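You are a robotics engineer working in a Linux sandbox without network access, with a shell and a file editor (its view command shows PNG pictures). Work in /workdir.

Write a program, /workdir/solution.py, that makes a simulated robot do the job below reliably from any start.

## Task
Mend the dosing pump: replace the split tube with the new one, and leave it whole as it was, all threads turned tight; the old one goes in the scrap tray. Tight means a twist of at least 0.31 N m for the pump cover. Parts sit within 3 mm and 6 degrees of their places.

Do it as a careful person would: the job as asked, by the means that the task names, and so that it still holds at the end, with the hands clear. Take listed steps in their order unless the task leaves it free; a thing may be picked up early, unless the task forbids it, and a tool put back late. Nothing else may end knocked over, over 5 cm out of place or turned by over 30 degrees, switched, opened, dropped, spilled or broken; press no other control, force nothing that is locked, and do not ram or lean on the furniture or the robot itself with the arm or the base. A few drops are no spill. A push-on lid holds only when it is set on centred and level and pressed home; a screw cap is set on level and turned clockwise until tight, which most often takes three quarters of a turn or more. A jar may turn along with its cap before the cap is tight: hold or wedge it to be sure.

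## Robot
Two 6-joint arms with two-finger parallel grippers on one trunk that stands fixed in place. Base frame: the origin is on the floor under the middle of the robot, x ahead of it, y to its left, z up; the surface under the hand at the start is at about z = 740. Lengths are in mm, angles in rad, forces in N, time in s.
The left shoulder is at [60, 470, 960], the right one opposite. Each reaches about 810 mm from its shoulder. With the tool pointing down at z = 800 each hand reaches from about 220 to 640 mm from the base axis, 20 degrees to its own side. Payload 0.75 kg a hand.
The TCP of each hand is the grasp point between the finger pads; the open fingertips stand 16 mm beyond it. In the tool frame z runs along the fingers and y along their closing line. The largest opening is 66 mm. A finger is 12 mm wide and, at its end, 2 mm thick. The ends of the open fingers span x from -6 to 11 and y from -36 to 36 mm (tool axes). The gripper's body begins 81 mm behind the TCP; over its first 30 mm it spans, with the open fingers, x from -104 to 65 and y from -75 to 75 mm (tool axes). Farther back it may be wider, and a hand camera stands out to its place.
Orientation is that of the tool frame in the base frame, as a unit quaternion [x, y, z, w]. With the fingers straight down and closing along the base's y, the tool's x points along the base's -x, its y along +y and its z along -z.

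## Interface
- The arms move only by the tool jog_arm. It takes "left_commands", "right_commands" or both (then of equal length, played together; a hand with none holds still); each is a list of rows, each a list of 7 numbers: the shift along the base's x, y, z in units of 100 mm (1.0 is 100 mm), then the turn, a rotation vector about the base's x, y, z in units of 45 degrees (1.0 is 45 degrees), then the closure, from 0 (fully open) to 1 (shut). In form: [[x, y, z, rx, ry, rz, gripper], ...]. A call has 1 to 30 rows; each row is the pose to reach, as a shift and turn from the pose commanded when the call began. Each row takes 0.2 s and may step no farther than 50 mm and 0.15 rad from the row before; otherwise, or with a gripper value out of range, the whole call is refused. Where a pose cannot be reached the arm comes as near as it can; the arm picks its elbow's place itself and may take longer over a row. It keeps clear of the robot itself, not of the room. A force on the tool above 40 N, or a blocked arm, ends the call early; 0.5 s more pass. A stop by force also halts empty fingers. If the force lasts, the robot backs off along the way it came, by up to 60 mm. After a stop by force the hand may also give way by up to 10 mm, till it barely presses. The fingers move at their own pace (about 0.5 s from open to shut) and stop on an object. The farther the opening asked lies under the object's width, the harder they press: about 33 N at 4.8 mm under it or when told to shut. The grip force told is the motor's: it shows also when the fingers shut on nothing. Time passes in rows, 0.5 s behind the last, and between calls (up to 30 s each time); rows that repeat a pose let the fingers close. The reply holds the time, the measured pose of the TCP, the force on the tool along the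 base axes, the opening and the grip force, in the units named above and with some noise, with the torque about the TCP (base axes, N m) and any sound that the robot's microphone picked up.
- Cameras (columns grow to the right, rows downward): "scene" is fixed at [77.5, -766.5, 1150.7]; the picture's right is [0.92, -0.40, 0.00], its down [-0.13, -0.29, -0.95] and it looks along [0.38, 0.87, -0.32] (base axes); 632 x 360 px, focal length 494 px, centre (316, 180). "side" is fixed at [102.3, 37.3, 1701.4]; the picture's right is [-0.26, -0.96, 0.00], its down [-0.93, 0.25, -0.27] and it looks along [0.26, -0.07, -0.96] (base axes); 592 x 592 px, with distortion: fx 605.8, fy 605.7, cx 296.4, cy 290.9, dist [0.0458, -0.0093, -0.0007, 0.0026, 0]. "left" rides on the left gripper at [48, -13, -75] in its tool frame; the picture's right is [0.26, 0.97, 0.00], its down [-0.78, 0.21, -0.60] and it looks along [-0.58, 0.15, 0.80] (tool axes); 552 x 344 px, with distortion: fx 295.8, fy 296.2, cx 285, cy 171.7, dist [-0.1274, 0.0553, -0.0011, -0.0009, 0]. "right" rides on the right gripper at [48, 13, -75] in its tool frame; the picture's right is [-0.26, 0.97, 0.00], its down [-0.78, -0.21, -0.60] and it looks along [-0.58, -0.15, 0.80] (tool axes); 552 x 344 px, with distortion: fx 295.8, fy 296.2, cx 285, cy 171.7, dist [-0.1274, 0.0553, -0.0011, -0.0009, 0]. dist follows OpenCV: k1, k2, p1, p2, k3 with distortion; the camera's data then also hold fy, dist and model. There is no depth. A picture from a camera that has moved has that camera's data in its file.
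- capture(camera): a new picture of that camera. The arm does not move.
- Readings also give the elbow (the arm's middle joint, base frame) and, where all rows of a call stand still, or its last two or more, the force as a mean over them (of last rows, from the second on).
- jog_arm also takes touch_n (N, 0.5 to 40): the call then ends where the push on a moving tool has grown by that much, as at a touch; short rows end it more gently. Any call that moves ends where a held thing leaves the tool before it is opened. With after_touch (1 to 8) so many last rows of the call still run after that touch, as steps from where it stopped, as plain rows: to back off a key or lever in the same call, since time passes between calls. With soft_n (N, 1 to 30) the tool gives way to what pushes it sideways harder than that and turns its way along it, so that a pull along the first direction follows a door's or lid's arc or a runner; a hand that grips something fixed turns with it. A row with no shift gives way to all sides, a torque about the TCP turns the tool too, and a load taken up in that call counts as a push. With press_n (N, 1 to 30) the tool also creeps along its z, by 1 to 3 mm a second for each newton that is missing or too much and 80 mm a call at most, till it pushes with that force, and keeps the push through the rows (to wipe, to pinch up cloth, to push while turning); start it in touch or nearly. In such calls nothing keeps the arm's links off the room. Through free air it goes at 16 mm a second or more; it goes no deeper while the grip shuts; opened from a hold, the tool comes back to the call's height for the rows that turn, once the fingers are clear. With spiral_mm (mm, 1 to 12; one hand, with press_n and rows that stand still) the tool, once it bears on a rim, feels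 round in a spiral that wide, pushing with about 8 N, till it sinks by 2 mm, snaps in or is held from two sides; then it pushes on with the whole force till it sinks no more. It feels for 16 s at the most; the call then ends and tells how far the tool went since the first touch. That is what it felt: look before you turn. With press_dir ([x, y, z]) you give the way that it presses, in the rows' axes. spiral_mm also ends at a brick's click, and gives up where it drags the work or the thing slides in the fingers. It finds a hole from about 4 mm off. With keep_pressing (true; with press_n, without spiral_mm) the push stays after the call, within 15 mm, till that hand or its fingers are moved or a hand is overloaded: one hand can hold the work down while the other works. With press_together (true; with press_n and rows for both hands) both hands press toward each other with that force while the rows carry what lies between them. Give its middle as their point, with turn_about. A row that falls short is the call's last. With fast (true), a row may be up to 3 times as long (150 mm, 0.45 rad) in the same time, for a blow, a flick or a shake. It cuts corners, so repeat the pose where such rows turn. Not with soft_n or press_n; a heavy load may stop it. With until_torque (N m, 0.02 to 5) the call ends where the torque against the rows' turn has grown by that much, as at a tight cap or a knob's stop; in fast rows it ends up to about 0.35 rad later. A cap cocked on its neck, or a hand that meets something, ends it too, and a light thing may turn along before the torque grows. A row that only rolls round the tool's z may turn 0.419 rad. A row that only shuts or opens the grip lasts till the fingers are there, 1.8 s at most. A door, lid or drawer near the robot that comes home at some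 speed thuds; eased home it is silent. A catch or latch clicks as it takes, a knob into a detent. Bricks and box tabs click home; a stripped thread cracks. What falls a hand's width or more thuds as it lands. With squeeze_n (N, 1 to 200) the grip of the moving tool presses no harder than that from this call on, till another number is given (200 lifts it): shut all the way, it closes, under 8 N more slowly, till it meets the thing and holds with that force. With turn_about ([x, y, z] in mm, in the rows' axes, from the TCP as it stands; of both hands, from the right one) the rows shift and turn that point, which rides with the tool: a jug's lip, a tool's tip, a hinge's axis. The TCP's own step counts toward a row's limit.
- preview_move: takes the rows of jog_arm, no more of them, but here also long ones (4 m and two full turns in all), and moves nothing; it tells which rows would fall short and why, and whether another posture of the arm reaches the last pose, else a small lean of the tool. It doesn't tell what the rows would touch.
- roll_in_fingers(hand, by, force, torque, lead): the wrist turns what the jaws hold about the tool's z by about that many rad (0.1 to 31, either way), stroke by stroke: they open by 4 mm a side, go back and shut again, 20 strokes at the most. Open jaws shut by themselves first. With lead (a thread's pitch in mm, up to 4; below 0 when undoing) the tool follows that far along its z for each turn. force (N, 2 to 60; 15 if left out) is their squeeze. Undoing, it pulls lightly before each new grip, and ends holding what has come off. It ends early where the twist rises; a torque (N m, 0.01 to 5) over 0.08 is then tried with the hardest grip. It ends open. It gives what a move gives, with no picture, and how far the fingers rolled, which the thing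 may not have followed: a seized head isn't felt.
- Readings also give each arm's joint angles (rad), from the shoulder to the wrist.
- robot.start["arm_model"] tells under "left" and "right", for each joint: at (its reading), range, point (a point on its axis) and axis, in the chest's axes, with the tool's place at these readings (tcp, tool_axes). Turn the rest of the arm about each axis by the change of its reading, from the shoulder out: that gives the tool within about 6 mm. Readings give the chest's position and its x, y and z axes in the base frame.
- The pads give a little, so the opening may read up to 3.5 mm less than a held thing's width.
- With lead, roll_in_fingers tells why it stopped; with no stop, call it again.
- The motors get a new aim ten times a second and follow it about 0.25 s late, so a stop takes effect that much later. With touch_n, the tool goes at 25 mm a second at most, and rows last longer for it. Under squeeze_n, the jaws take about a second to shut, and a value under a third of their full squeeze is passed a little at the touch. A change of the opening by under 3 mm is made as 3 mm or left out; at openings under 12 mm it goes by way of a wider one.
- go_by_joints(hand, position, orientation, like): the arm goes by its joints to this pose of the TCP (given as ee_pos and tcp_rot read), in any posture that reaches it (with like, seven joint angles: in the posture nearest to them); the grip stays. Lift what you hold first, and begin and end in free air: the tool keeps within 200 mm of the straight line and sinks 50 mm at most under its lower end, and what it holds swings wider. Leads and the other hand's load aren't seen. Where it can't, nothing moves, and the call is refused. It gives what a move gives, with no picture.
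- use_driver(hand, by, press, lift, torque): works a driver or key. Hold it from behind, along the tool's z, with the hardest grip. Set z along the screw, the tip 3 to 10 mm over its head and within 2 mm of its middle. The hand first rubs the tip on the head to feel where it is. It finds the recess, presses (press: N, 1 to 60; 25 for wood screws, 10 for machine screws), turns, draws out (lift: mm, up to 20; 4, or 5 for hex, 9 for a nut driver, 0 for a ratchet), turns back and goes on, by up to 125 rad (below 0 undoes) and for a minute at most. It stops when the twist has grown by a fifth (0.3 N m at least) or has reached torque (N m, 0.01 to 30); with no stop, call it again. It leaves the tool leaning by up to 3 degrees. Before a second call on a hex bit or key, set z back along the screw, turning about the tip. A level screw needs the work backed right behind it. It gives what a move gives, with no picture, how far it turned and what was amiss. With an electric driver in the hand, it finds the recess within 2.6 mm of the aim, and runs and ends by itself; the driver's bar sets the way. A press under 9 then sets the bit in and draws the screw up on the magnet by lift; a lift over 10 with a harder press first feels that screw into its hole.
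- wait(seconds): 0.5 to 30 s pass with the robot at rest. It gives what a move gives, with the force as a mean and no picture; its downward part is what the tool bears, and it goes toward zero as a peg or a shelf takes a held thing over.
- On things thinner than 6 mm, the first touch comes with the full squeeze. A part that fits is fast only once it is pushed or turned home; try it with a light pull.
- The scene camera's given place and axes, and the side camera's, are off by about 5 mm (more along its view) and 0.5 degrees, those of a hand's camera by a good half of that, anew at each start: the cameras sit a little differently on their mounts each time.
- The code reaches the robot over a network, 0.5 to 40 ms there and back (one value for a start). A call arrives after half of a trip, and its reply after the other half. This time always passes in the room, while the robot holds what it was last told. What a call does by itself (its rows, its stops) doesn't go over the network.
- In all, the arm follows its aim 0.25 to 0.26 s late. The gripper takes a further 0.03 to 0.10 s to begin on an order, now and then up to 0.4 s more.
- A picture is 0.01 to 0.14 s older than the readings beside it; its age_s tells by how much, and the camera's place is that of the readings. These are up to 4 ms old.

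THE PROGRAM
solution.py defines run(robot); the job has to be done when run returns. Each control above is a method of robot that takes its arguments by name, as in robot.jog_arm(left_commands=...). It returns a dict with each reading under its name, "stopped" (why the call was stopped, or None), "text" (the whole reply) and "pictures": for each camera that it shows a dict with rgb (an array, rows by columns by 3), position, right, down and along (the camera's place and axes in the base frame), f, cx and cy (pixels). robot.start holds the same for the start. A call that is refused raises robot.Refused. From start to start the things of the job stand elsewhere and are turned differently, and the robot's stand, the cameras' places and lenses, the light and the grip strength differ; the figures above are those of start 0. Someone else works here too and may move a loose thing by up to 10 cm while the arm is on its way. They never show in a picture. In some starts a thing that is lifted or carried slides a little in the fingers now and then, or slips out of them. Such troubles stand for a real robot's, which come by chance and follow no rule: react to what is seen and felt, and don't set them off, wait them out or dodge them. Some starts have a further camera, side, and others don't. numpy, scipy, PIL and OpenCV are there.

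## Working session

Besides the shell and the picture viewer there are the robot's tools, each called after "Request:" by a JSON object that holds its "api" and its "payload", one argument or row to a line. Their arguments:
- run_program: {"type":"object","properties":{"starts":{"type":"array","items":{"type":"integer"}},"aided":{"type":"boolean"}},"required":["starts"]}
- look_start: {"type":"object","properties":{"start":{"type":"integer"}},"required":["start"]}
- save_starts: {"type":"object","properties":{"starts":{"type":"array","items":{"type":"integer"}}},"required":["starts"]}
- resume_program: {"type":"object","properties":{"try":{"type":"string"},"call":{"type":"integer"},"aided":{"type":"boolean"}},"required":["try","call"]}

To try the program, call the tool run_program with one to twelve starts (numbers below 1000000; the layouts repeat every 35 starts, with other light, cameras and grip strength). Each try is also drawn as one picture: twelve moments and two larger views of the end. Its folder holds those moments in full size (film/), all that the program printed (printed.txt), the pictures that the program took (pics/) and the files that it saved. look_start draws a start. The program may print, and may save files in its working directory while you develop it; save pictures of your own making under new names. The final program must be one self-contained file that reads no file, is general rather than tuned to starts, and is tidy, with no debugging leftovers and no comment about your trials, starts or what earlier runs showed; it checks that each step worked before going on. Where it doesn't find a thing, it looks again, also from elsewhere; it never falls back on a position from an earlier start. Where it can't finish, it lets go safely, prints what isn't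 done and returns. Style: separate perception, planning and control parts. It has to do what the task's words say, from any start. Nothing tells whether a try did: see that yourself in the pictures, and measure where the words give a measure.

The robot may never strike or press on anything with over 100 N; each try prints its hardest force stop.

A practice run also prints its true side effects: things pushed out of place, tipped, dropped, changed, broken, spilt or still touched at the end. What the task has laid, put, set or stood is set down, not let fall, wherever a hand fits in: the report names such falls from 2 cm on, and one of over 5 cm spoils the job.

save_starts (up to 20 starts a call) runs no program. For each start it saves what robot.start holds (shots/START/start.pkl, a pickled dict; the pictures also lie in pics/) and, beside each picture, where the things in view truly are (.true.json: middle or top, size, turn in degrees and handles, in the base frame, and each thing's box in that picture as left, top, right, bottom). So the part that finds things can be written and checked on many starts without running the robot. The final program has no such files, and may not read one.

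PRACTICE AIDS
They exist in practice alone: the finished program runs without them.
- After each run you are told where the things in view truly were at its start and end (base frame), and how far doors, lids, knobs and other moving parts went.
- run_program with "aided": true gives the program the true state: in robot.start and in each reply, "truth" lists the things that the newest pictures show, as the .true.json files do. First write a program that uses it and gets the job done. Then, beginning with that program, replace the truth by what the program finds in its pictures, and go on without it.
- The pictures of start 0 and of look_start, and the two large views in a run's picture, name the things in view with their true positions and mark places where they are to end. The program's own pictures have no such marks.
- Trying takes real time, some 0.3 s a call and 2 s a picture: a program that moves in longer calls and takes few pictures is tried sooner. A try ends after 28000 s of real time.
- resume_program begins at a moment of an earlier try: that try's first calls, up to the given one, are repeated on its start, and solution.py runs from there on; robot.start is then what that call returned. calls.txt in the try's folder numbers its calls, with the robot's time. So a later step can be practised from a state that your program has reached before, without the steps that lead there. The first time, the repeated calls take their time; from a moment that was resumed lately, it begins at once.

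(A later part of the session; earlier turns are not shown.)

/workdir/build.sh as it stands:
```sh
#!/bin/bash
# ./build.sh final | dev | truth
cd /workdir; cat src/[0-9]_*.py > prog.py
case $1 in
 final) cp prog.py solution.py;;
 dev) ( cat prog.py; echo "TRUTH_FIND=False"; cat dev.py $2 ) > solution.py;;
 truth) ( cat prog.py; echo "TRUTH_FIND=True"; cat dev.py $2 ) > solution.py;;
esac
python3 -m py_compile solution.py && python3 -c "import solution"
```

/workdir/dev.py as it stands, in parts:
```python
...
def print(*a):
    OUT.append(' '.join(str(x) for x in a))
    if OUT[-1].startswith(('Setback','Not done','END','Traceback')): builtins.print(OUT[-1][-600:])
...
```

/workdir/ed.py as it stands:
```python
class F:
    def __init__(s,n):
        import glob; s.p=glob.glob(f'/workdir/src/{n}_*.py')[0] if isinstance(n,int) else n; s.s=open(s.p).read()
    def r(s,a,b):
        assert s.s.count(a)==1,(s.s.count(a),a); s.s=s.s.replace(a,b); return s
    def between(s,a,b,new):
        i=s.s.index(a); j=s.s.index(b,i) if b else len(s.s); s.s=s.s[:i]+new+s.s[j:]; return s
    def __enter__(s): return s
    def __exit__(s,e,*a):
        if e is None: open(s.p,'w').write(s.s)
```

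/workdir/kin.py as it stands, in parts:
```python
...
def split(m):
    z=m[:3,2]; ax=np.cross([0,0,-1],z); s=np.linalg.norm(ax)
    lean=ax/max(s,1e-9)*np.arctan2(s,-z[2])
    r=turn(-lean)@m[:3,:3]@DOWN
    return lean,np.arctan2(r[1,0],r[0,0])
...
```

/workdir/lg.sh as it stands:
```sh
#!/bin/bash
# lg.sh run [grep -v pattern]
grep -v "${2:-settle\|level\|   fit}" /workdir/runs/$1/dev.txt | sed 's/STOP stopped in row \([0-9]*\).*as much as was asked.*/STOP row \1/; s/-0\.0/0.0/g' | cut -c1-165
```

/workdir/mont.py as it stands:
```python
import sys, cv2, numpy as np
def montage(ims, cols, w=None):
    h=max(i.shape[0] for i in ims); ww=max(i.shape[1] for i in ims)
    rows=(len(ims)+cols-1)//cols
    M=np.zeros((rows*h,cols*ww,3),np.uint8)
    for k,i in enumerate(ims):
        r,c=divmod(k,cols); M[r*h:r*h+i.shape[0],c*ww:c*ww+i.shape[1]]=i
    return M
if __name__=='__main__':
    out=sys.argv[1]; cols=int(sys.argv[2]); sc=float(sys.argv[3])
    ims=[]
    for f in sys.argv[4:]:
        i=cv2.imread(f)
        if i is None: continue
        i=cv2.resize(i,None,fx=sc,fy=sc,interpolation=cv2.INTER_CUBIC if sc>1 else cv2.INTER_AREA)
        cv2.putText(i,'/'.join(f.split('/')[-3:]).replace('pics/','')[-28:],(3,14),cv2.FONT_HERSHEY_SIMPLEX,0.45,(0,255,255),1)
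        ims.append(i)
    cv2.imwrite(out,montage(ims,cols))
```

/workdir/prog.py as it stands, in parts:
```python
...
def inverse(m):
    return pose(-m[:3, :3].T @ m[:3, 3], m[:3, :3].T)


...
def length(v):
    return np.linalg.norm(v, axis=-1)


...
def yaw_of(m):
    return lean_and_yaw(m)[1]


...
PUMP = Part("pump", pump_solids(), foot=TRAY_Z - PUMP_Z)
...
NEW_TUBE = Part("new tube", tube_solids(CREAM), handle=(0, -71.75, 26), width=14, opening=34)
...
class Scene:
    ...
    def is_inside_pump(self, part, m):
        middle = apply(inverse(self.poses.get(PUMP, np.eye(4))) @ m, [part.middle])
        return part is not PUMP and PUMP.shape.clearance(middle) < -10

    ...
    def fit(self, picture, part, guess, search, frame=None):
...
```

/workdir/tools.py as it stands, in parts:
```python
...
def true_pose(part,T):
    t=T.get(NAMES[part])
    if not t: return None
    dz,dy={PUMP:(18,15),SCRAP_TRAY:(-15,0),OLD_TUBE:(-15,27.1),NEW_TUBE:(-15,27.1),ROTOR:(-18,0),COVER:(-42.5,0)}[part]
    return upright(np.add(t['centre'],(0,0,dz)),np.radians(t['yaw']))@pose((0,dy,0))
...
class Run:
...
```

Request:
{"api": "run_program", "payload": {
  "starts": [8,10,11,13,14,16,17,18],
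  "aided": true
}}

```text
start 8: the program ran to its end; ended at 515 s after 359 calls; force stops 0; side effects: none; picture: runs/036_start8/film.png
truly, at the start (base frame, mm): dosing pump middle [453.0, 47.0, 789.0], turned -85.0 degrees; new tube middle [346.0, 170.0, 760.0], turned -90.0 degrees; pump rotor middle [468.0, 48.0, 825.0], turned -85.0 degrees; pump cover middle [468.0, 48.0, 849.0], turned -85.0 degrees; split tube middle [440.0, 46.0, 822.0], turned -85.0 degrees; scrap tray top [403.0, -138.0, 749.0], turned -90.0 degrees; scrap tray middle [403.0, -138.0, 760.0], turned -90.0 degrees; service tray middle [413.0, 10.0, 748.0], turned -90.0 degrees; blue coupling middle [361.0, -391.0, 748.0], turned 0.0 degrees; red coupling middle [447.0, -381.0, 748.0], turned 0.0 degrees; detergent pack middle [564.0, -404.0, 822.0], turned -90.0 degrees; pump leaflet middle [733.0, 19.0, 873.0], turned -93.0 degrees
truly, at the end (base frame, mm): dosing pump middle [457.0, 51.0, 789.0], turned -82.0 degrees; new tube middle [446.0, 49.0, 822.0], turned -82.0 degrees; pump rotor middle [471.0, 53.0, 825.0], turned 98.0 degrees; pump cover middle [471.0, 53.0, 850.0], turned 97.0 degrees; split tube middle [407.0, -144.0, 764.0], turned -91.0 degrees; scrap tray top [404.0, -140.0, 749.0], turned -90.0 degrees; blue coupling middle [361.0, -391.0, 748.0], turned 0.0 degrees; red coupling middle [318.0, -501.0, 748.0], turned 0.0 degrees; red coupling middle [447.0, -381.0, 748.0], turned 0.0 degrees; black plug middle [275.0, -533.0, 748.0], turned 180.0 degrees; detergent pack middle [564.0, -404.0, 822.0], turned -90.0 degrees; blue coupling middle [404.0, -551.0, 748.0], turned 0.0 degrees; scrap tray middle [404.0, -140.0, 760.0],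 turned -90.0 degrees; rinse aid pack middle [564.0, -505.0, 822.0], turned -90.0 degrees; blue hose middle [362.0, -625.0, 744.0]; red hose middle [447.0, -615.0, 744.0]
Setback: the cover is not where it was.
Setback: the cover slipped out of the fingers.
END 359 calls 515.4 s; cpu 22 new tubeT(0 2 0|t0 y0) rotorT(-0 0 0|t0 y180)

start 10: the program ran to its end; ended at 494 s after 332 calls; force stops 0; side effects: none; picture: runs/036_start10/film.png
truly, at the start (base frame, mm): dosing pump middle [429.0, 49.0, 789.0], turned -90.0 degrees; new tube middle [347.0, 204.0, 760.0], turned -89.0 degrees; pump rotor middle [444.0, 49.0, 825.0], turned -90.0 degrees; pump cover middle [444.0, 49.0, 849.0], turned -90.0 degrees; split tube middle [416.0, 50.0, 822.0], turned -90.0 degrees; scrap tray top [411.0, -103.0, 749.0], turned -89.0 degrees; scrap tray middle [411.0, -103.0, 760.0], turned -89.0 degrees; service tray middle [417.0, 46.0, 748.0], turned -89.0 degrees; blue coupling middle [361.0, -391.0, 748.0], turned 0.0 degrees; red coupling middle [447.0, -381.0, 748.0], turned 0.0 degrees; pump leaflet middle [715.0, 43.0, 873.0], turned -81.0 degrees; detergent pack middle [564.0, -404.0, 822.0], turned -90.0 degrees
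truly, at the end (base frame, mm): dosing pump middle [430.0, 48.0, 789.0], turned -90.0 degrees; new tube middle [419.0, 48.0, 822.0], turned -90.0 degrees; pump rotor middle [444.0, 48.0, 825.0], turned -91.0 degrees; pump cover middle [445.0, 48.0, 850.0], turned -87.0 degrees; split tube middle [415.0, -106.0, 764.0], turned -89.0 degrees; scrap tray top [412.0, -103.0, 749.0], turned -89.0 degrees; blue coupling middle [361.0, -391.0, 748.0], turned 0.0 degrees; red coupling middle [447.0, -381.0, 748.0], turned 0.0 degrees; red coupling middle [318.0, -501.0, 748.0], turned 0.0 degrees; black plug middle [275.0, -533.0, 748.0], turned 180.0 degrees; detergent pack middle [564.0, -404.0, 822.0], turned -90.0 degrees; blue coupling middle [404.0, -551.0, 748.0], turned 0.0 degrees; rinse aid pack middle [564.0, -505.0, 822.0], turned -90.0 degrees; scrap tray middle [412.0, -103.0, 760.0], turned -89.0 degrees; blue hose middle [362.0, -625.0, 744.0]; red hose middle [447.0, -615.0, 744.0]
Setback: the cover is not where it was.
END 332 calls 494.0 s; cpu 28 new tubeT(-0 1 0|t0 y0) rotorT(0 -1 0|t0 y-1)

start 11: the program ran to its end; ended at 525 s after 363 calls; force stops 0; side effects: none; picture: runs/036_start11/film.png
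truly, at the start (base frame, mm): dosing pump middle [351.0, 3.0, 789.0], turned -86.0 degrees; new tube middle [323.0, 123.0, 760.0], turned -88.0 degrees; pump rotor middle [366.0, 4.0, 825.0], turned -86.0 degrees; pump cover middle [366.0, 4.0, 849.0], turned -86.0 degrees; split tube middle [339.0, 2.0, 822.0], turned -86.0 degrees; scrap tray top [391.0, -183.0, 749.0], turned -88.0 degrees; scrap tray middle [391.0, -183.0, 760.0], turned -88.0 degrees; service tray middle [396.0, -35.0, 748.0], turned -88.0 degrees; pump leaflet middle [716.0, 111.0, 873.0], turned -103.0 degrees; blue coupling middle [361.0, -391.0, 748.0], turned 0.0 degrees; red coupling middle [447.0, -381.0, 748.0], turned 0.0 degrees; detergent pack middle [565.0, -404.0, 822.0], turned -90.0 degrees
truly, at the end (base frame, mm): dosing pump middle [353.0, 3.0, 789.0], turned -85.0 degrees; new tube middle [342.0, 2.0, 822.0], turned -85.0 degrees; pump rotor middle [367.0, 4.0, 825.0], turned -85.0 degrees; pump cover middle [368.0, 4.0, 850.0], turned -79.0 degrees; split tube middle [392.0, -187.0, 764.0], turned -89.0 degrees; scrap tray top [392.0, -184.0, 749.0], turned -88.0 degrees; blue coupling middle [361.0, -391.0, 748.0], turned 0.0 degrees; red coupling middle [447.0, -381.0, 748.0], turned 0.0 degrees; red coupling middle [318.0, -501.0, 748.0], turned 0.0 degrees; scrap tray middle [392.0, -184.0, 760.0], turned -88.0 degrees; detergent pack middle [565.0, -404.0, 822.0], turned -90.0 degrees; black plug middle [275.0, -533.0, 748.0], turned -180.0 degrees; blue coupling middle [404.0, -551.0, 748.0], turned 0.0 degrees; rinse aid pack middle [565.0, -505.0, 822.0], turned -90.0 degrees; blue hose middle [362.0, -625.0, 744.0]; red hose middle [447.0, -615.0, 744.0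]
END 363 calls 525.1 s; cpu 27 new tubeT(0 1 0|t0 y0) rotorT(0 -1 0|t0 y0)

start 13: the program ran to its end; ended at 490 s after 346 calls; force stops 0; side effects: none; picture: runs/036_start13/film.png
truly, at the start (base frame, mm): dosing pump middle [390.0, 31.0, 789.0], turned -101.0 degrees; new tube middle [467.0, 174.0, 760.0], turned -96.0 degrees; pump rotor middle [405.0, 28.0, 825.0], turned -101.0 degrees; pump cover middle [405.0, 28.0, 849.0], turned -101.0 degrees; split tube middle [378.0, 33.0, 822.0], turned -101.0 degrees; scrap tray top [392.0, -137.0, 749.0], turned -90.0 degrees; scrap tray middle [392.0, -137.0, 760.0], turned -90.0 degrees; service tray middle [403.0, 10.0, 748.0], turned -90.0 degrees; blue coupling middle [361.0, -391.0, 748.0], turned 0.0 degrees; red coupling middle [447.0, -381.0, 748.0], turned 0.0 degrees
truly, at the end (base frame, mm): dosing pump middle [392.0, 29.0, 789.0], turned -101.0 degrees; new tube middle [382.0, 31.0, 822.0], turned -101.0 degrees; pump rotor middle [407.0, 27.0, 825.0], turned -103.0 degrees; pump cover middle [407.0, 27.0, 850.0], turned -100.0 degrees; split tube middle [396.0, -143.0, 764.0], turned -89.0 degrees; scrap tray top [393.0, -138.0, 749.0], turned -90.0 degrees; blue coupling middle [361.0, -391.0, 748.0], turned 0.0 degrees; red coupling middle [447.0, -381.0, 748.0], turned 0.0 degrees; red coupling middle [318.0, -501.0, 748.0], turned 0.0 degrees; detergent pack middle [564.0, -404.0, 822.0], turned -90.0 degrees; black plug middle [275.0, -533.0, 748.0], turned 180.0 degrees; scrap tray middle [393.0, -138.0, 760.0], turned -90.0 degrees; blue coupling middle [404.0, -551.0, 748.0], turned 0.0 degrees; rinse aid pack middle [564.0, -505.0, 822.0], turned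 -90.0 degrees; blue hose middle [362.0, -625.0, 744.0]; red hose middle [447.0, -615.0, 744.0]
Setback: the pump is not where it was.
Setback: the pump is not where it was.
Setback: the pump is not where it was.
END 346 calls 490.1 s; cpu 24 new tubeT(-0 2 0|t0 y0) rotorT(-1 0 0|t0 y-2)

start 14: the program ran to its end; ended at 508 s after 345 calls; force stops 0; side effects: none; picture: runs/036_start14/film.png
truly, at the start (base frame, mm): dosing pump middle [428.0, 22.0, 789.0], turned -85.0 degrees; new tube middle [334.0, 134.0, 760.0], turned -86.0 degrees; pump rotor middle [443.0, 23.0, 825.0], turned -85.0 degrees; pump cover middle [443.0, 23.0, 849.0], turned -85.0 degrees; split tube middle [416.0, 20.0, 822.0], turned -85.0 degrees; scrap tray top [412.0, -170.0, 749.0], turned -86.0 degrees; scrap tray middle [412.0, -170.0, 760.0], turned -86.0 degrees; service tray middle [412.0, -21.0, 748.0], turned -86.0 degrees; blue coupling middle [361.0, -391.0, 748.0], turned 0.0 degrees; red coupling middle [447.0, -381.0, 748.0], turned 0.0 degrees; detergent pack middle [564.0, -404.0, 822.0], turned -90.0 degrees; pump leaflet middle [730.0, -5.0, 873.0], turned -85.0 degrees; red coupling middle [318.0, -501.0, 748.0], turned 0.0 degrees; rinse aid pack middle [564.0, -505.0, 822.0], turned -90.0 degrees; blue coupling middle [404.0, -551.0, 748.0], turned 0.0 degrees
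truly, at the end (base frame, mm): dosing pump middle [430.0, 20.0, 789.0], turned -85.0 degrees; new tube middle [420.0, 19.0, 822.0], turned -84.0 degrees; pump rotor middle [445.0, 22.0, 825.0], turned 94.0 degrees; pump cover middle [445.0, 22.0, 850.0], turned 99.0 degrees; split tube middle [408.0, -173.0, 764.0], turned -87.0 degrees; scrap tray top [413.0, -170.0, 749.0], turned -86.0 degrees; blue coupling middle [361.0, -391.0, 748.0], turned 0.0 degrees; red coupling middle [447.0, -381.0, 748.0], turned 0.0 degrees; red coupling middle [318.0, -501.0, 748.0], turned 0.0 degrees; black plug middle [275.0, -533.0, 748.0], turned 180.0 degrees; detergent pack middle [564.0, -404.0, 822.0], turned -90.0 degrees; scrap tray middle [413.0, -170.0, 760.0], turned -86.0 degrees; blue coupling middle [404.0, -551.0, 748.0], turned 0.0 degrees; rinse aid pack middle [564.0, -505.0, 822.0], turned -90.0 degrees; blue hose middle [362.0, -625.0, 744.0]; red hose middle [447.0, -615.0, 744.0]
Setback: the rotor slipped out of the fingers.
END 345 calls 508.3 s; cpu 26 new tubeT(-1 2 0|t0 y1) rotorT(-1 0 0|t0 y179)

start 16: the program ran to its end; ended at 457 s after 307 calls; force stops 0; side effects: none; picture: runs/036_start16/film.png
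truly, at the start (base frame, mm): dosing pump middle [459.0, 162.0, 789.0], turned -97.0 degrees; new tube middle [385.0, 291.0, 760.0], turned -91.0 degrees; pump rotor middle [474.0, 160.0, 825.0], turned -97.0 degrees; pump cover middle [474.0, 160.0, 849.0], turned -97.0 degrees; split tube middle [447.0, 164.0, 822.0], turned -97.0 degrees; scrap tray top [435.0, -19.0, 749.0], turned -91.0 degrees; scrap tray middle [435.0, -19.0, 760.0], turned -91.0 degrees; service tray middle [449.0, 129.0, 748.0], turned -91.0 degrees; blue coupling middle [411.0, -291.0, 748.0], turned 0.0 degrees; red coupling middle [497.0, -281.0, 748.0], turned 0.0 degrees; pump leaflet middle [736.0, 84.0, 873.0], turned -86.0 degrees; detergent pack middle [614.0, -304.0, 822.0], turned -90.0 degrees
truly, at the end (base frame, mm): dosing pump middle [460.0, 161.0, 789.0], turned -97.0 degrees; new tube middle [450.0, 162.0, 822.0], turned -97.0 degrees; pump rotor middle [475.0, 160.0, 825.0], turned -97.0 degrees; pump cover middle [475.0, 159.0, 850.0], turned -93.0 degrees; split tube middle [435.0, -20.0, 764.0], turned -91.0 degrees; scrap tray top [436.0, -19.0, 749.0], turned -91.0 degrees; red coupling middle [368.0, -401.0, 748.0], turned 0.0 degrees; black plug middle [325.0, -433.0, 748.0], turned 180.0 degrees; blue coupling middle [411.0, -291.0, 748.0], turned 0.0 degrees; blue coupling middle [454.0, -451.0, 748.0], turned 0.0 degrees; red coupling middle [497.0, -281.0, 748.0], turned 0.0 degrees; blue hose middle [412.0, -525.0, 744.0]; detergent pack middle [614.0, -304.0, 822.0], turned -90.0 degrees; rinse aid pack middle [614.0, -405.0, 822.0], turned -90.0 degrees; red hose middle [497.0, -515.0, 744.0]; service tray middle [449.0, 128.0, 748.0], turned -91.0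 degrees
END 307 calls 456.8 s; cpu 28 new tubeT(0 2 0|t0 y-0) rotorT(-1 0 0|t0 y-0)

start 17: the program ran to its end; ended at 418 s after 290 calls; force stops 0; side effects: none; picture: runs/036_start17/film.png
truly, at the start (base frame, mm): dosing pump middle [405.0, 27.0, 789.0], turned -73.0 degrees; new tube middle [376.0, 162.0, 760.0], turned -88.0 degrees; pump rotor middle [420.0, 31.0, 825.0], turned -73.0 degrees; pump cover middle [420.0, 31.0, 849.0], turned -73.0 degrees; split tube middle [394.0, 23.0, 822.0], turned -73.0 degrees; scrap tray top [443.0, -144.0, 749.0], turned -88.0 degrees; scrap tray middle [443.0, -144.0, 760.0], turned -88.0 degrees; service tray middle [449.0, 5.0, 748.0], turned -88.0 degrees
truly, at the end (base frame, mm): dosing pump middle [407.0, 25.0, 789.0], turned -72.0 degrees; new tube middle [397.0, 22.0, 822.0], turned -73.0 degrees; pump rotor middle [421.0, 29.0, 825.0], turned -70.0 degrees; pump cover middle [421.0, 29.0, 850.0], turned -68.0 degrees; split tube middle [445.0, -146.0, 764.0], turned -88.0 degrees; scrap tray top [444.0, -144.0, 749.0], turned -88.0 degrees; blue coupling middle [411.0, -441.0, 748.0], turned 0.0 degrees; red coupling middle [368.0, -551.0, 748.0], turned 0.0 degrees; red coupling middle [497.0, -431.0, 748.0], turned 0.0 degrees; black plug middle [325.0, -583.0, 748.0], turned -180.0 degrees; scrap tray middle [444.0, -144.0, 760.0], turned -88.0 degrees; detergent pack middle [615.0, -454.0, 822.0], turned -90.0 degrees; blue coupling middle [454.0, -601.0, 748.0], turned 0.0 degrees; rinse aid pack middle [615.0, -555.0, 822.0], turned -90.0 degrees
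END 290 calls 418.2 s; cpu 20 new tubeT(0 2 0|t0 y-1) rotorT(1 -0 0|t0 y2)

start 18: the program ran to its end; ended at 504 s after 361 calls; force stops 0; side effects: none; picture: runs/036_start18/film.png
truly, at the start (base frame, mm): dosing pump middle [421.0, 28.0, 789.0], turned -70.0 degrees; new tube middle [393.0, 169.0, 760.0], turned -93.0 degrees; pump rotor middle [436.0, 33.0, 825.0], turned -70.0 degrees; pump cover middle [436.0, 33.0, 849.0], turned -70.0 degrees; split tube middle [410.0, 24.0, 822.0], turned -70.0 degrees; scrap tray top [432.0, -141.0, 749.0], turned -93.0 degrees; scrap tray middle [432.0, -141.0, 760.0], turned -93.0 degrees; service tray middle [451.0, 6.0, 748.0], turned -93.0 degrees
truly, at the end (base frame, mm): dosing pump middle [421.0, 23.0, 789.0], turned -64.0 degrees; new tube middle [412.0, 19.0, 822.0], turned -63.0 degrees; pump rotor middle [435.0, 30.0, 825.0], turned -61.0 degrees; pump cover middle [435.0, 30.0, 850.0], turned -58.0 degrees; split tube middle [431.0, -149.0, 764.0], turned -94.0 degrees; scrap tray top [434.0, -143.0, 749.0], turned -93.0 degrees; blue coupling middle [411.0, -391.0, 748.0], turned 0.0 degrees; red coupling middle [368.0, -501.0, 748.0], turned 0.0 degrees; black plug middle [325.0, -533.0, 748.0], turned 180.0 degrees; red coupling middle [497.0, -381.0, 748.0], turned 0.0 degrees; scrap tray middle [434.0, -143.0, 760.0], turned -93.0 degrees; detergent pack middle [614.0, -404.0, 822.0], turned -90.0 degrees; rinse aid pack middle [614.0, -505.0, 822.0], turned -90.0 degrees; blue hose middle [412.0, -625.0, 744.0]; red hose middle [497.0, -615.0, 744.0]
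END 361 calls 504.4 s; cpu 28 new tubeT(-1 2 0|t0 y1) rotorT(-1 -0 0|t0 y3)
```

```bash
cd /workdir && for s in 8 10 13 14; do echo == $s; ./lg.sh 036_start$s "settle\|level" | grep -B7 -A3 "Setback" | cut -c1-150; done
```

```text
== 8
   fit226 new tube 0.92/138 c0.41 (481.9 57.7 809.3|-0.2 -0.1 -84.4) T(469.9 48.3 807|t0 y-83)
Done: fit the rotor.
   plan cover left (0.0 0.0 63.0|0.0 -15.0 180.0) half [317, 557]
   fit228 pump 0.94/551 c0.72 (479.6 58.4 807.5|-0.1 0.1 -84.6) T(468.9 47.6 807|t0 y-84)
   plan cover left (0.0 0.0 63.0|0.0 -15.0 180.0)  [317, 558]
   fit232 cover 1.00/82 c0.96 0.88/85 c0.85 (305.6 326.0 722.5|0.0 0.0 89.8) T(303 318 720.5|t0 y-90)
   fit236 cover 0.00/115 c0.00 0.00/115 c0.00 0.00/115 c0.00 NOT SEEN T(360 285 720.5|t0 y-88)
Setback: the cover is not where it was.
   plan cover left (0.0 0.0 63.0|0.0 -15.0 180.0)  [314, 558]
   fit242 pump 0.93/563 c0.72 (480.1 59.2 806.9|0.0 0.1 -84.6) T(468.9 47.6 807|t0 y-84)
   plan cover left (0.0 0.0 63.0|0.0 -15.0 180.0)  [314, 558]
--
   fit246 cover 0.00/81 c0.00 0.00/81 c0.00 1.00/64 c0.87 (363.0 292.0 719.5|0.0 0.0 91.8) T(360 285 720.5|t0 y-88)
   fit250 cover 1.00/84 c0.97 0.90/87 c0.87 (363.3 294.8 722.4|0.0 0.0 91.5) T(360 285 720.5|t0 y-88)
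   plan cover left (0.0 0.0 63.0|0.0 -15.0 180.0)  [380, 558]
   fit254 cover 1.00/81 c0.97 0.91/82 c0.89 (362.9 294.9 722.2|0.0 0.0 91.5) T(360 285 720.5|t0 y-88)
   fit258 cover 1.00/115 c0.95 (364.0 294.7 721.8|0.0 0.0 91.6) T(360 285 720.5|t0 y-88)
[263] close_on l (366.5 295.3 784.9|14.9 0.4 -87.9) s382 F 4 -2 0 M -0.13 0.0 0.12 tw0.12 w 11.0
[264] STOP stopped in row 6 (left hand): the held thing left the tool; the commanded pose is now the measured one
Setback: the cover slipped out of the fingers.
   plan cover left (0.0 0.0 63.0|0.0 -15.0 180.0)  [380, 558]
   fit270 pump 0.93/569 c0.72 (480.5 58.8 807.1|-0.1 -0.1 -84.7) T(468.9 47.6 807|t0 y-84)
   plan cover left (0.0 0.0 63.0|0.0 -15.0 180.0)  [380, 558]
== 10
   fit236 new tube 0.92/124 c0.41 (437.3 40.7 807.8|0.4 0.6 -90.6) T(446.1 48 807|t0 y-90)
Done: fit the rotor.
   plan cover left (0.0 0.0 63.0|0.0 -10.0 180.0)  [319, 557]
   fit238 pump 0.87/606 c0.66 (434.2 40.6 806.9|0.3 0.4 -91.0) T(445 48 807|t0 y-90)
   plan cover left (0.0 0.0 63.0|0.0 -10.0 180.0)  [319, 557]
   fit241 cover 0.97/88 c0.90 0.88/93 c0.84 (321.2 343.1 723.6|0.0 0.0 179.5) T(327 350 720.5|t0 y180)
   fit244 cover 0.00/125 c0.00 0.00/125 c0.00 0.00/125 c0.00 NOT SEEN T(396 339 720.5|t0 y180)
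Setback: the cover is not where it was.
   plan cover left (0.0 0.0 63.0|0.0 -10.0 180.0)  [322, 557]
   fit249 pump 0.86/602 c0.65 (436.4 38.8 806.7|0.0 0.0 -91.0) T(445 48 807|t0 y-90)
   plan cover left (0.0 0.0 63.0|0.0 -10.0 180.0)  [322, 557]
== 13
   fit134 new tube 0.95/294 c0.58 0.97/294 c0.57 (492.4 168.2 745.0|0.0 0.1 -94.8) T(494 171.2 745|t0 y-96)
   fit137 new tube 0.89/389 c0.43 (491.4 167.7 744.8|0.0 0.1 -94.8) T(494 171.2 745|t0 y-96)
[139] close_on l (420.3 173.3 769.6|0.0 0.1 -94.7) s467 F 2 -1 4 M 0.06 0.15 0.07 tw0.07 w 13.9
[142] rel new tube (0.7 -0.2 49.1|0.0 0.1 -0.4) T(1 0 48|t0 y0) 0.69 0.72 F -7 11 -1
[144] rel new tube (-0.1 1.1 35.7|-0.2 0.3 -0.3) T(0 1 35|t0 y0) 0.63 0.64 F 0 -2 3
[149] rel new tube (-0.5 -1.5 12.2|0.1 7.3 -1.7) T(2 -1 11|t7 y-1) 0.65 0.64 F 7 -12 -4
   fit153 pump 0.62/300 c0.11 NOT SEEN T(405.7 28.1 807|t0 y-101)
Setback: the pump is not where it was.
[155] STOP stopped in row 4 (left hand): the force on the tool changed 
[158] lower l (330.8 35.1 834.0|5.6 -1.0 -100.5) s532 F 0 -1 3 M -0.34 0.07 0.05 tw0.04 w 13.9
   plan new tube left (0.0 -71.8 26.0|0.0 0.0 0.0)  [537, 515]
--
   plan new tube left (0.0 -71.8 26.0|0.0 0.0 0.0)  [537, 517]
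   fit166 new tube 0.82/233 c0.33 0.91/260 c0.36 (402.9 22.7 809.3|-0.3 1.2 -101.3) T(406.5 27.4 807|t0 y-102)
   fit169 new tube 0.81/279 c0.21 (401.9 23.0 808.8|-0.3 0.9 -101.3) T(406.5 27.4 807|t0 y-102)
[173] close_on l (331.7 37.3 835.7|-0.4 1.1 -101.2) s517 F 4 -4 -1 M 0.08 0.02 0.04 tw0.04 w 13.9
[174] rel new tube (1.2 0.2 2.7|-0.4 -0.9 -2.7) T(2 1 0|t0 y-1) 0.75 0.72 F 4 -4 -1
[175] rel new tube (1.2 0.4 2.2|-0.1 -0.3 -2.8) T(2 1 0|t0 y-1) 0.82 0.70 F 4 -4 -1
   fit177 pump 0.65/280 c0.11 NOT SEEN T(405.7 28.1 807|t0 y-101)
Setback: the pump is not where it was.
[179] lower l (331.1 36.1 835.5|-0.3 0.9 -98.2) s517 F -1 4 4 M -0.2 -0.12 0.01 tw0.01 w 13.9
   plan new tube left (0.0 -71.8 26.0|0.0 0.0 0.0)  [514, 517]
   fit185 pump 0.73/360 c0.47 (402.1 23.6 806.8|-0.7 -0.3 -99.5) T(405.7 28.1 807|t0 y-101)
   plan new tube left (0.0 -71.8 26.0|0.0 0.0 0.0)  [514, 513]
   fit187 new tube 0.73/267 c0.41 0.84/280 c0.41 (401.0 28.0 808.8|0.3 1.5 -99.2) T(406.7 28.3 807|t0 y-100)
   fit190 new tube 0.75/282 c0.23 (400.2 27.6 808.8|0.3 1.3 -98.7) T(406.7 28.3 807|t0 y-100)
[195] close_on l (328.9 35.5 835.9|-0.3 1.0 -98.8) s517 F -1 0 1 M 0.11 0.01 0.1 tw0.10 w 13.9
[196] rel new tube (-0.6 -0.1 1.4|-0.3 0.0 0.1) T(-1 -0 0|t0 y1) 0.77 0.67 F -1 0 1
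   fit197 pump 0.68/260 c0.06 NOT SEEN T(405.7 27.1 807|t0 y-101)
Setback: the pump is not where it was.
[200] lower l (328.9 35.9 836.1|-0.2 1.0 -98.9) s517 F -1 -1 2 M -0.34 -0.29 0.08 tw0.07 w 13.9
   plan new tube left (0.0 -71.8 26.0|0.0 0.0 0.0)  [515, 515]
   fit206 pump 0.74/378 c0.42 (401.0 26.7 806.8|0.6 0.3 -99.4) T(405.7 27.1 807|t0 y-101)
== 14
   spot [303. 408.] room 62
   plan rotor left (0.0 0.0 37.0|3.1 -9.5 -162.0)  [559]
   fit88 pump 0.83/601 c0.40 (453.3 33.7 807.6|0.2 0.2 -83.2) T(443.9 22.3 807|t0 y-85)
   fit88 rotor 0.90/117 c0.80 0.89/114 c0.80 (455.0 32.2 809.5|0.0 0.0 -84.6) T(444 23 807|t0 y-85)
   fit92 rotor 0.86/137 c0.77 (454.4 33.0 808.2|0.0 0.0 -84.5) T(444 23 807|t0 y-85)
[95] close_on l (454.1 33.1 844.7|-9.3 -3.9 113.8) s561 F -9 12 0 M -0.14 0.03 0.04 tw0.03 w 20.1
[100] STOP stopped in row 9 (left hand): the held thing left the tool; the commanded pose is now the measured one
Setback: the rotor slipped out of the fingers.
   spot [306. 408.] room 63
   plan rotor left (0.0 0.0 37.0|3.1 -9.5 -162.0)  [561]
   fit109 rotor 0.63/118 c0.79 0.93/122 c0.80 (457.3 27.6 830.5|-9.5 1.4 -128.9) T(447 21 827|t9 y-130)
```

```bash
cd /workdir && python3 - <<'E'
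from tools import *
for d in sorted(glob.glob('runs/036_*')):
    r=Run(d[5:]); out=[]
    for n,e in r.log.items():
        T=e['truth']
        if 'new tube' in T and 'dosing pump' in T and e['load']!='new tube':
            rel=inverse(true_pose(PUMP,T))@true_pose(NEW_TUBE,T)
            if length(rel[:3,3])<8:
                s='%s(%.1f %.1f %.0f)'%((e['load'] or '-')[0],rel[0,3],rel[1,3],np.degrees(yaw_of(rel)))
                if not out or out[-1].split(':')[1]!=s: out.append(f'{n}:{s}')
    print(r.name,*out[:9])
E
```

```text
036_start10 189:-(1.0 1.1 0) 208:r(1.0 1.1 0) 218:r(1.0 2.1 0) 228:r(-0.0 1.1 0) 235:-(-0.0 1.1 0) 271:c(-0.0 1.1 0) 295:-(-0.0 1.1 0)
036_start11 182:-(0.0 1.1 0) 202:r(0.0 1.1 0) 218:r(-0.3 2.0 1) 223:-(-0.3 2.0 1) 236:r(-0.3 2.0 1) 248:r(0.0 1.1 0) 250:r(0.1 2.1 0) 255:-(0.1 2.1 0) 266:r(0.1 2.1 0)
036_start13 164:-(0.6 0.9 -1) 185:-(-0.3 0.9 1) 206:-(-1.1 -0.3 1) 223:-(0.5 2.1 1) 242:r(0.5 2.1 1) 253:r(-0.5 1.9 1) 265:r(-0.1 1.9 0) 270:-(-0.1 1.9 0) 290:c(-0.1 1.9 0)
036_start14 207:-(1.0 1.0 0) 229:r(1.0 1.0 0) 241:r(-0.4 1.1 1) 257:-(-0.4 1.1 1) 276:c(-0.4 1.1 1) 300:c(-1.4 1.1 1) 311:-(-1.4 1.1 1) 331:-(-1.3 2.1 1)
036_start16 175:-(1.3 1.2 -0) 193:r(1.3 1.2 -0) 202:r(0.3 1.1 -0) 210:r(0.2 2.1 -0) 215:-(0.2 2.1 -0) 234:c(0.2 2.1 -0) 265:-(0.2 2.1 -0)
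036_start17 179:-(0.6 -0.9 1) 197:r(0.6 -0.9 1) 207:r(-0.4 -0.6 1) 215:r(0.2 1.7 -1) 220:-(0.2 1.7 -1) 235:c(0.2 1.7 -1) 251:-(0.2 1.7 -1)
036_start18 215:-(1.4 1.4 0) 233:r(1.4 1.4 0) 249:r(0.5 1.8 0) 262:-(0.1 0.9 0) 274:r(0.1 0.9 0) 285:r(0.5 1.8 0) 290:-(0.5 1.8 0) 307:c(0.5 1.8 0) 314:c(-0.4 2.3 0)
036_start8 180:-(1.8 0.8 -0) 197:r(1.8 0.8 -0) 212:r(0.4 0.9 1) 225:-(-0.6 1.1 1) 287:c(-0.6 1.1 1) 301:c(0.1 0.9 0) 314:c(0.2 1.9 0) 321:-(0.2 1.9 0)
```

```bash
cd /workdir && python3 tools.py 2 1 036_start13:149,153,197 raw 036_start14:109
```

```text
(no output)
```

View /workdir/v/a.png

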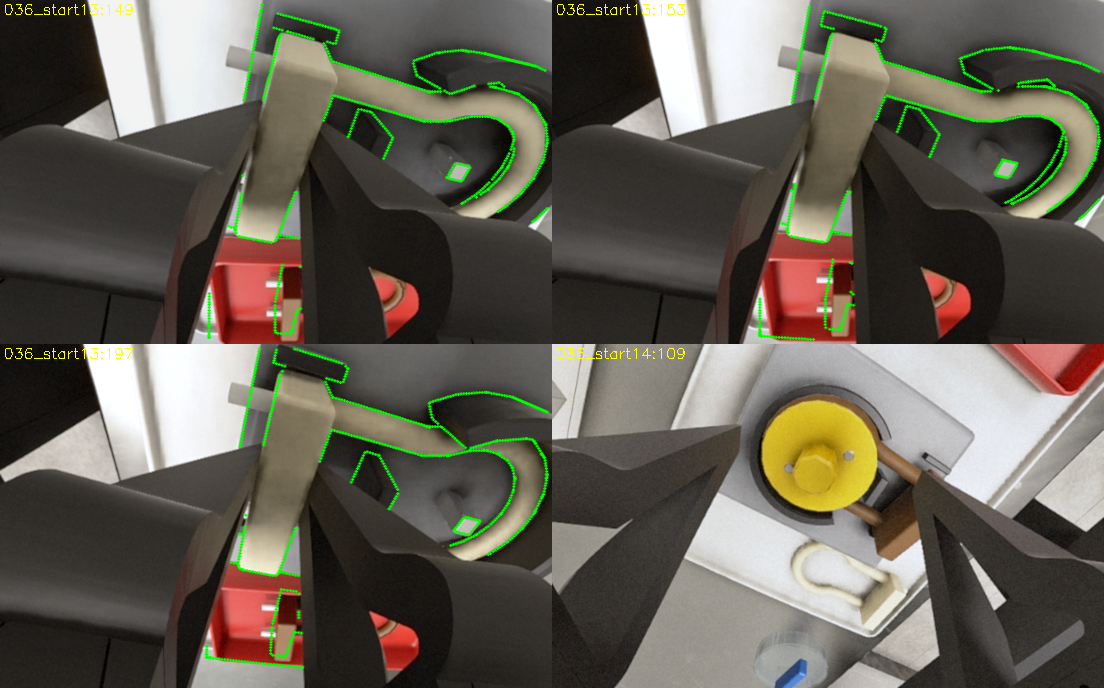

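```bash
cd /workdir && python3 - <<'E'
from ed import F
with F(2) as f:
    f.r('''        """Takes the first fit that shows the part, or a later one that is clearly better."""
        fits = [fit for fit in fits if fit.edges >= 30 and fit.share > share and fit.colour > 0.12]
''','''        """Takes the first fit that shows the part, or a later one that is clearly better.

        Shadows falsify colours, so a better outline makes up for a wrong colour.
        """
        fits = [fit for fit in fits if fit.edges >= 30 and fit.share > share + 0.15 * (fit.colour < 0.12)]
''')
    f.r('''        return [fit for fit in fits if fit.share > 0.52 and not self.is_inside_pump(part, fit.pose)]
''','''        return [fit for fit in fits
                if fit.share > 0.52 and fit.colour > 0.12 and not self.is_inside_pump(part, fit.pose)]
''')
E
./build.sh dev
```

```text
(no output)
```

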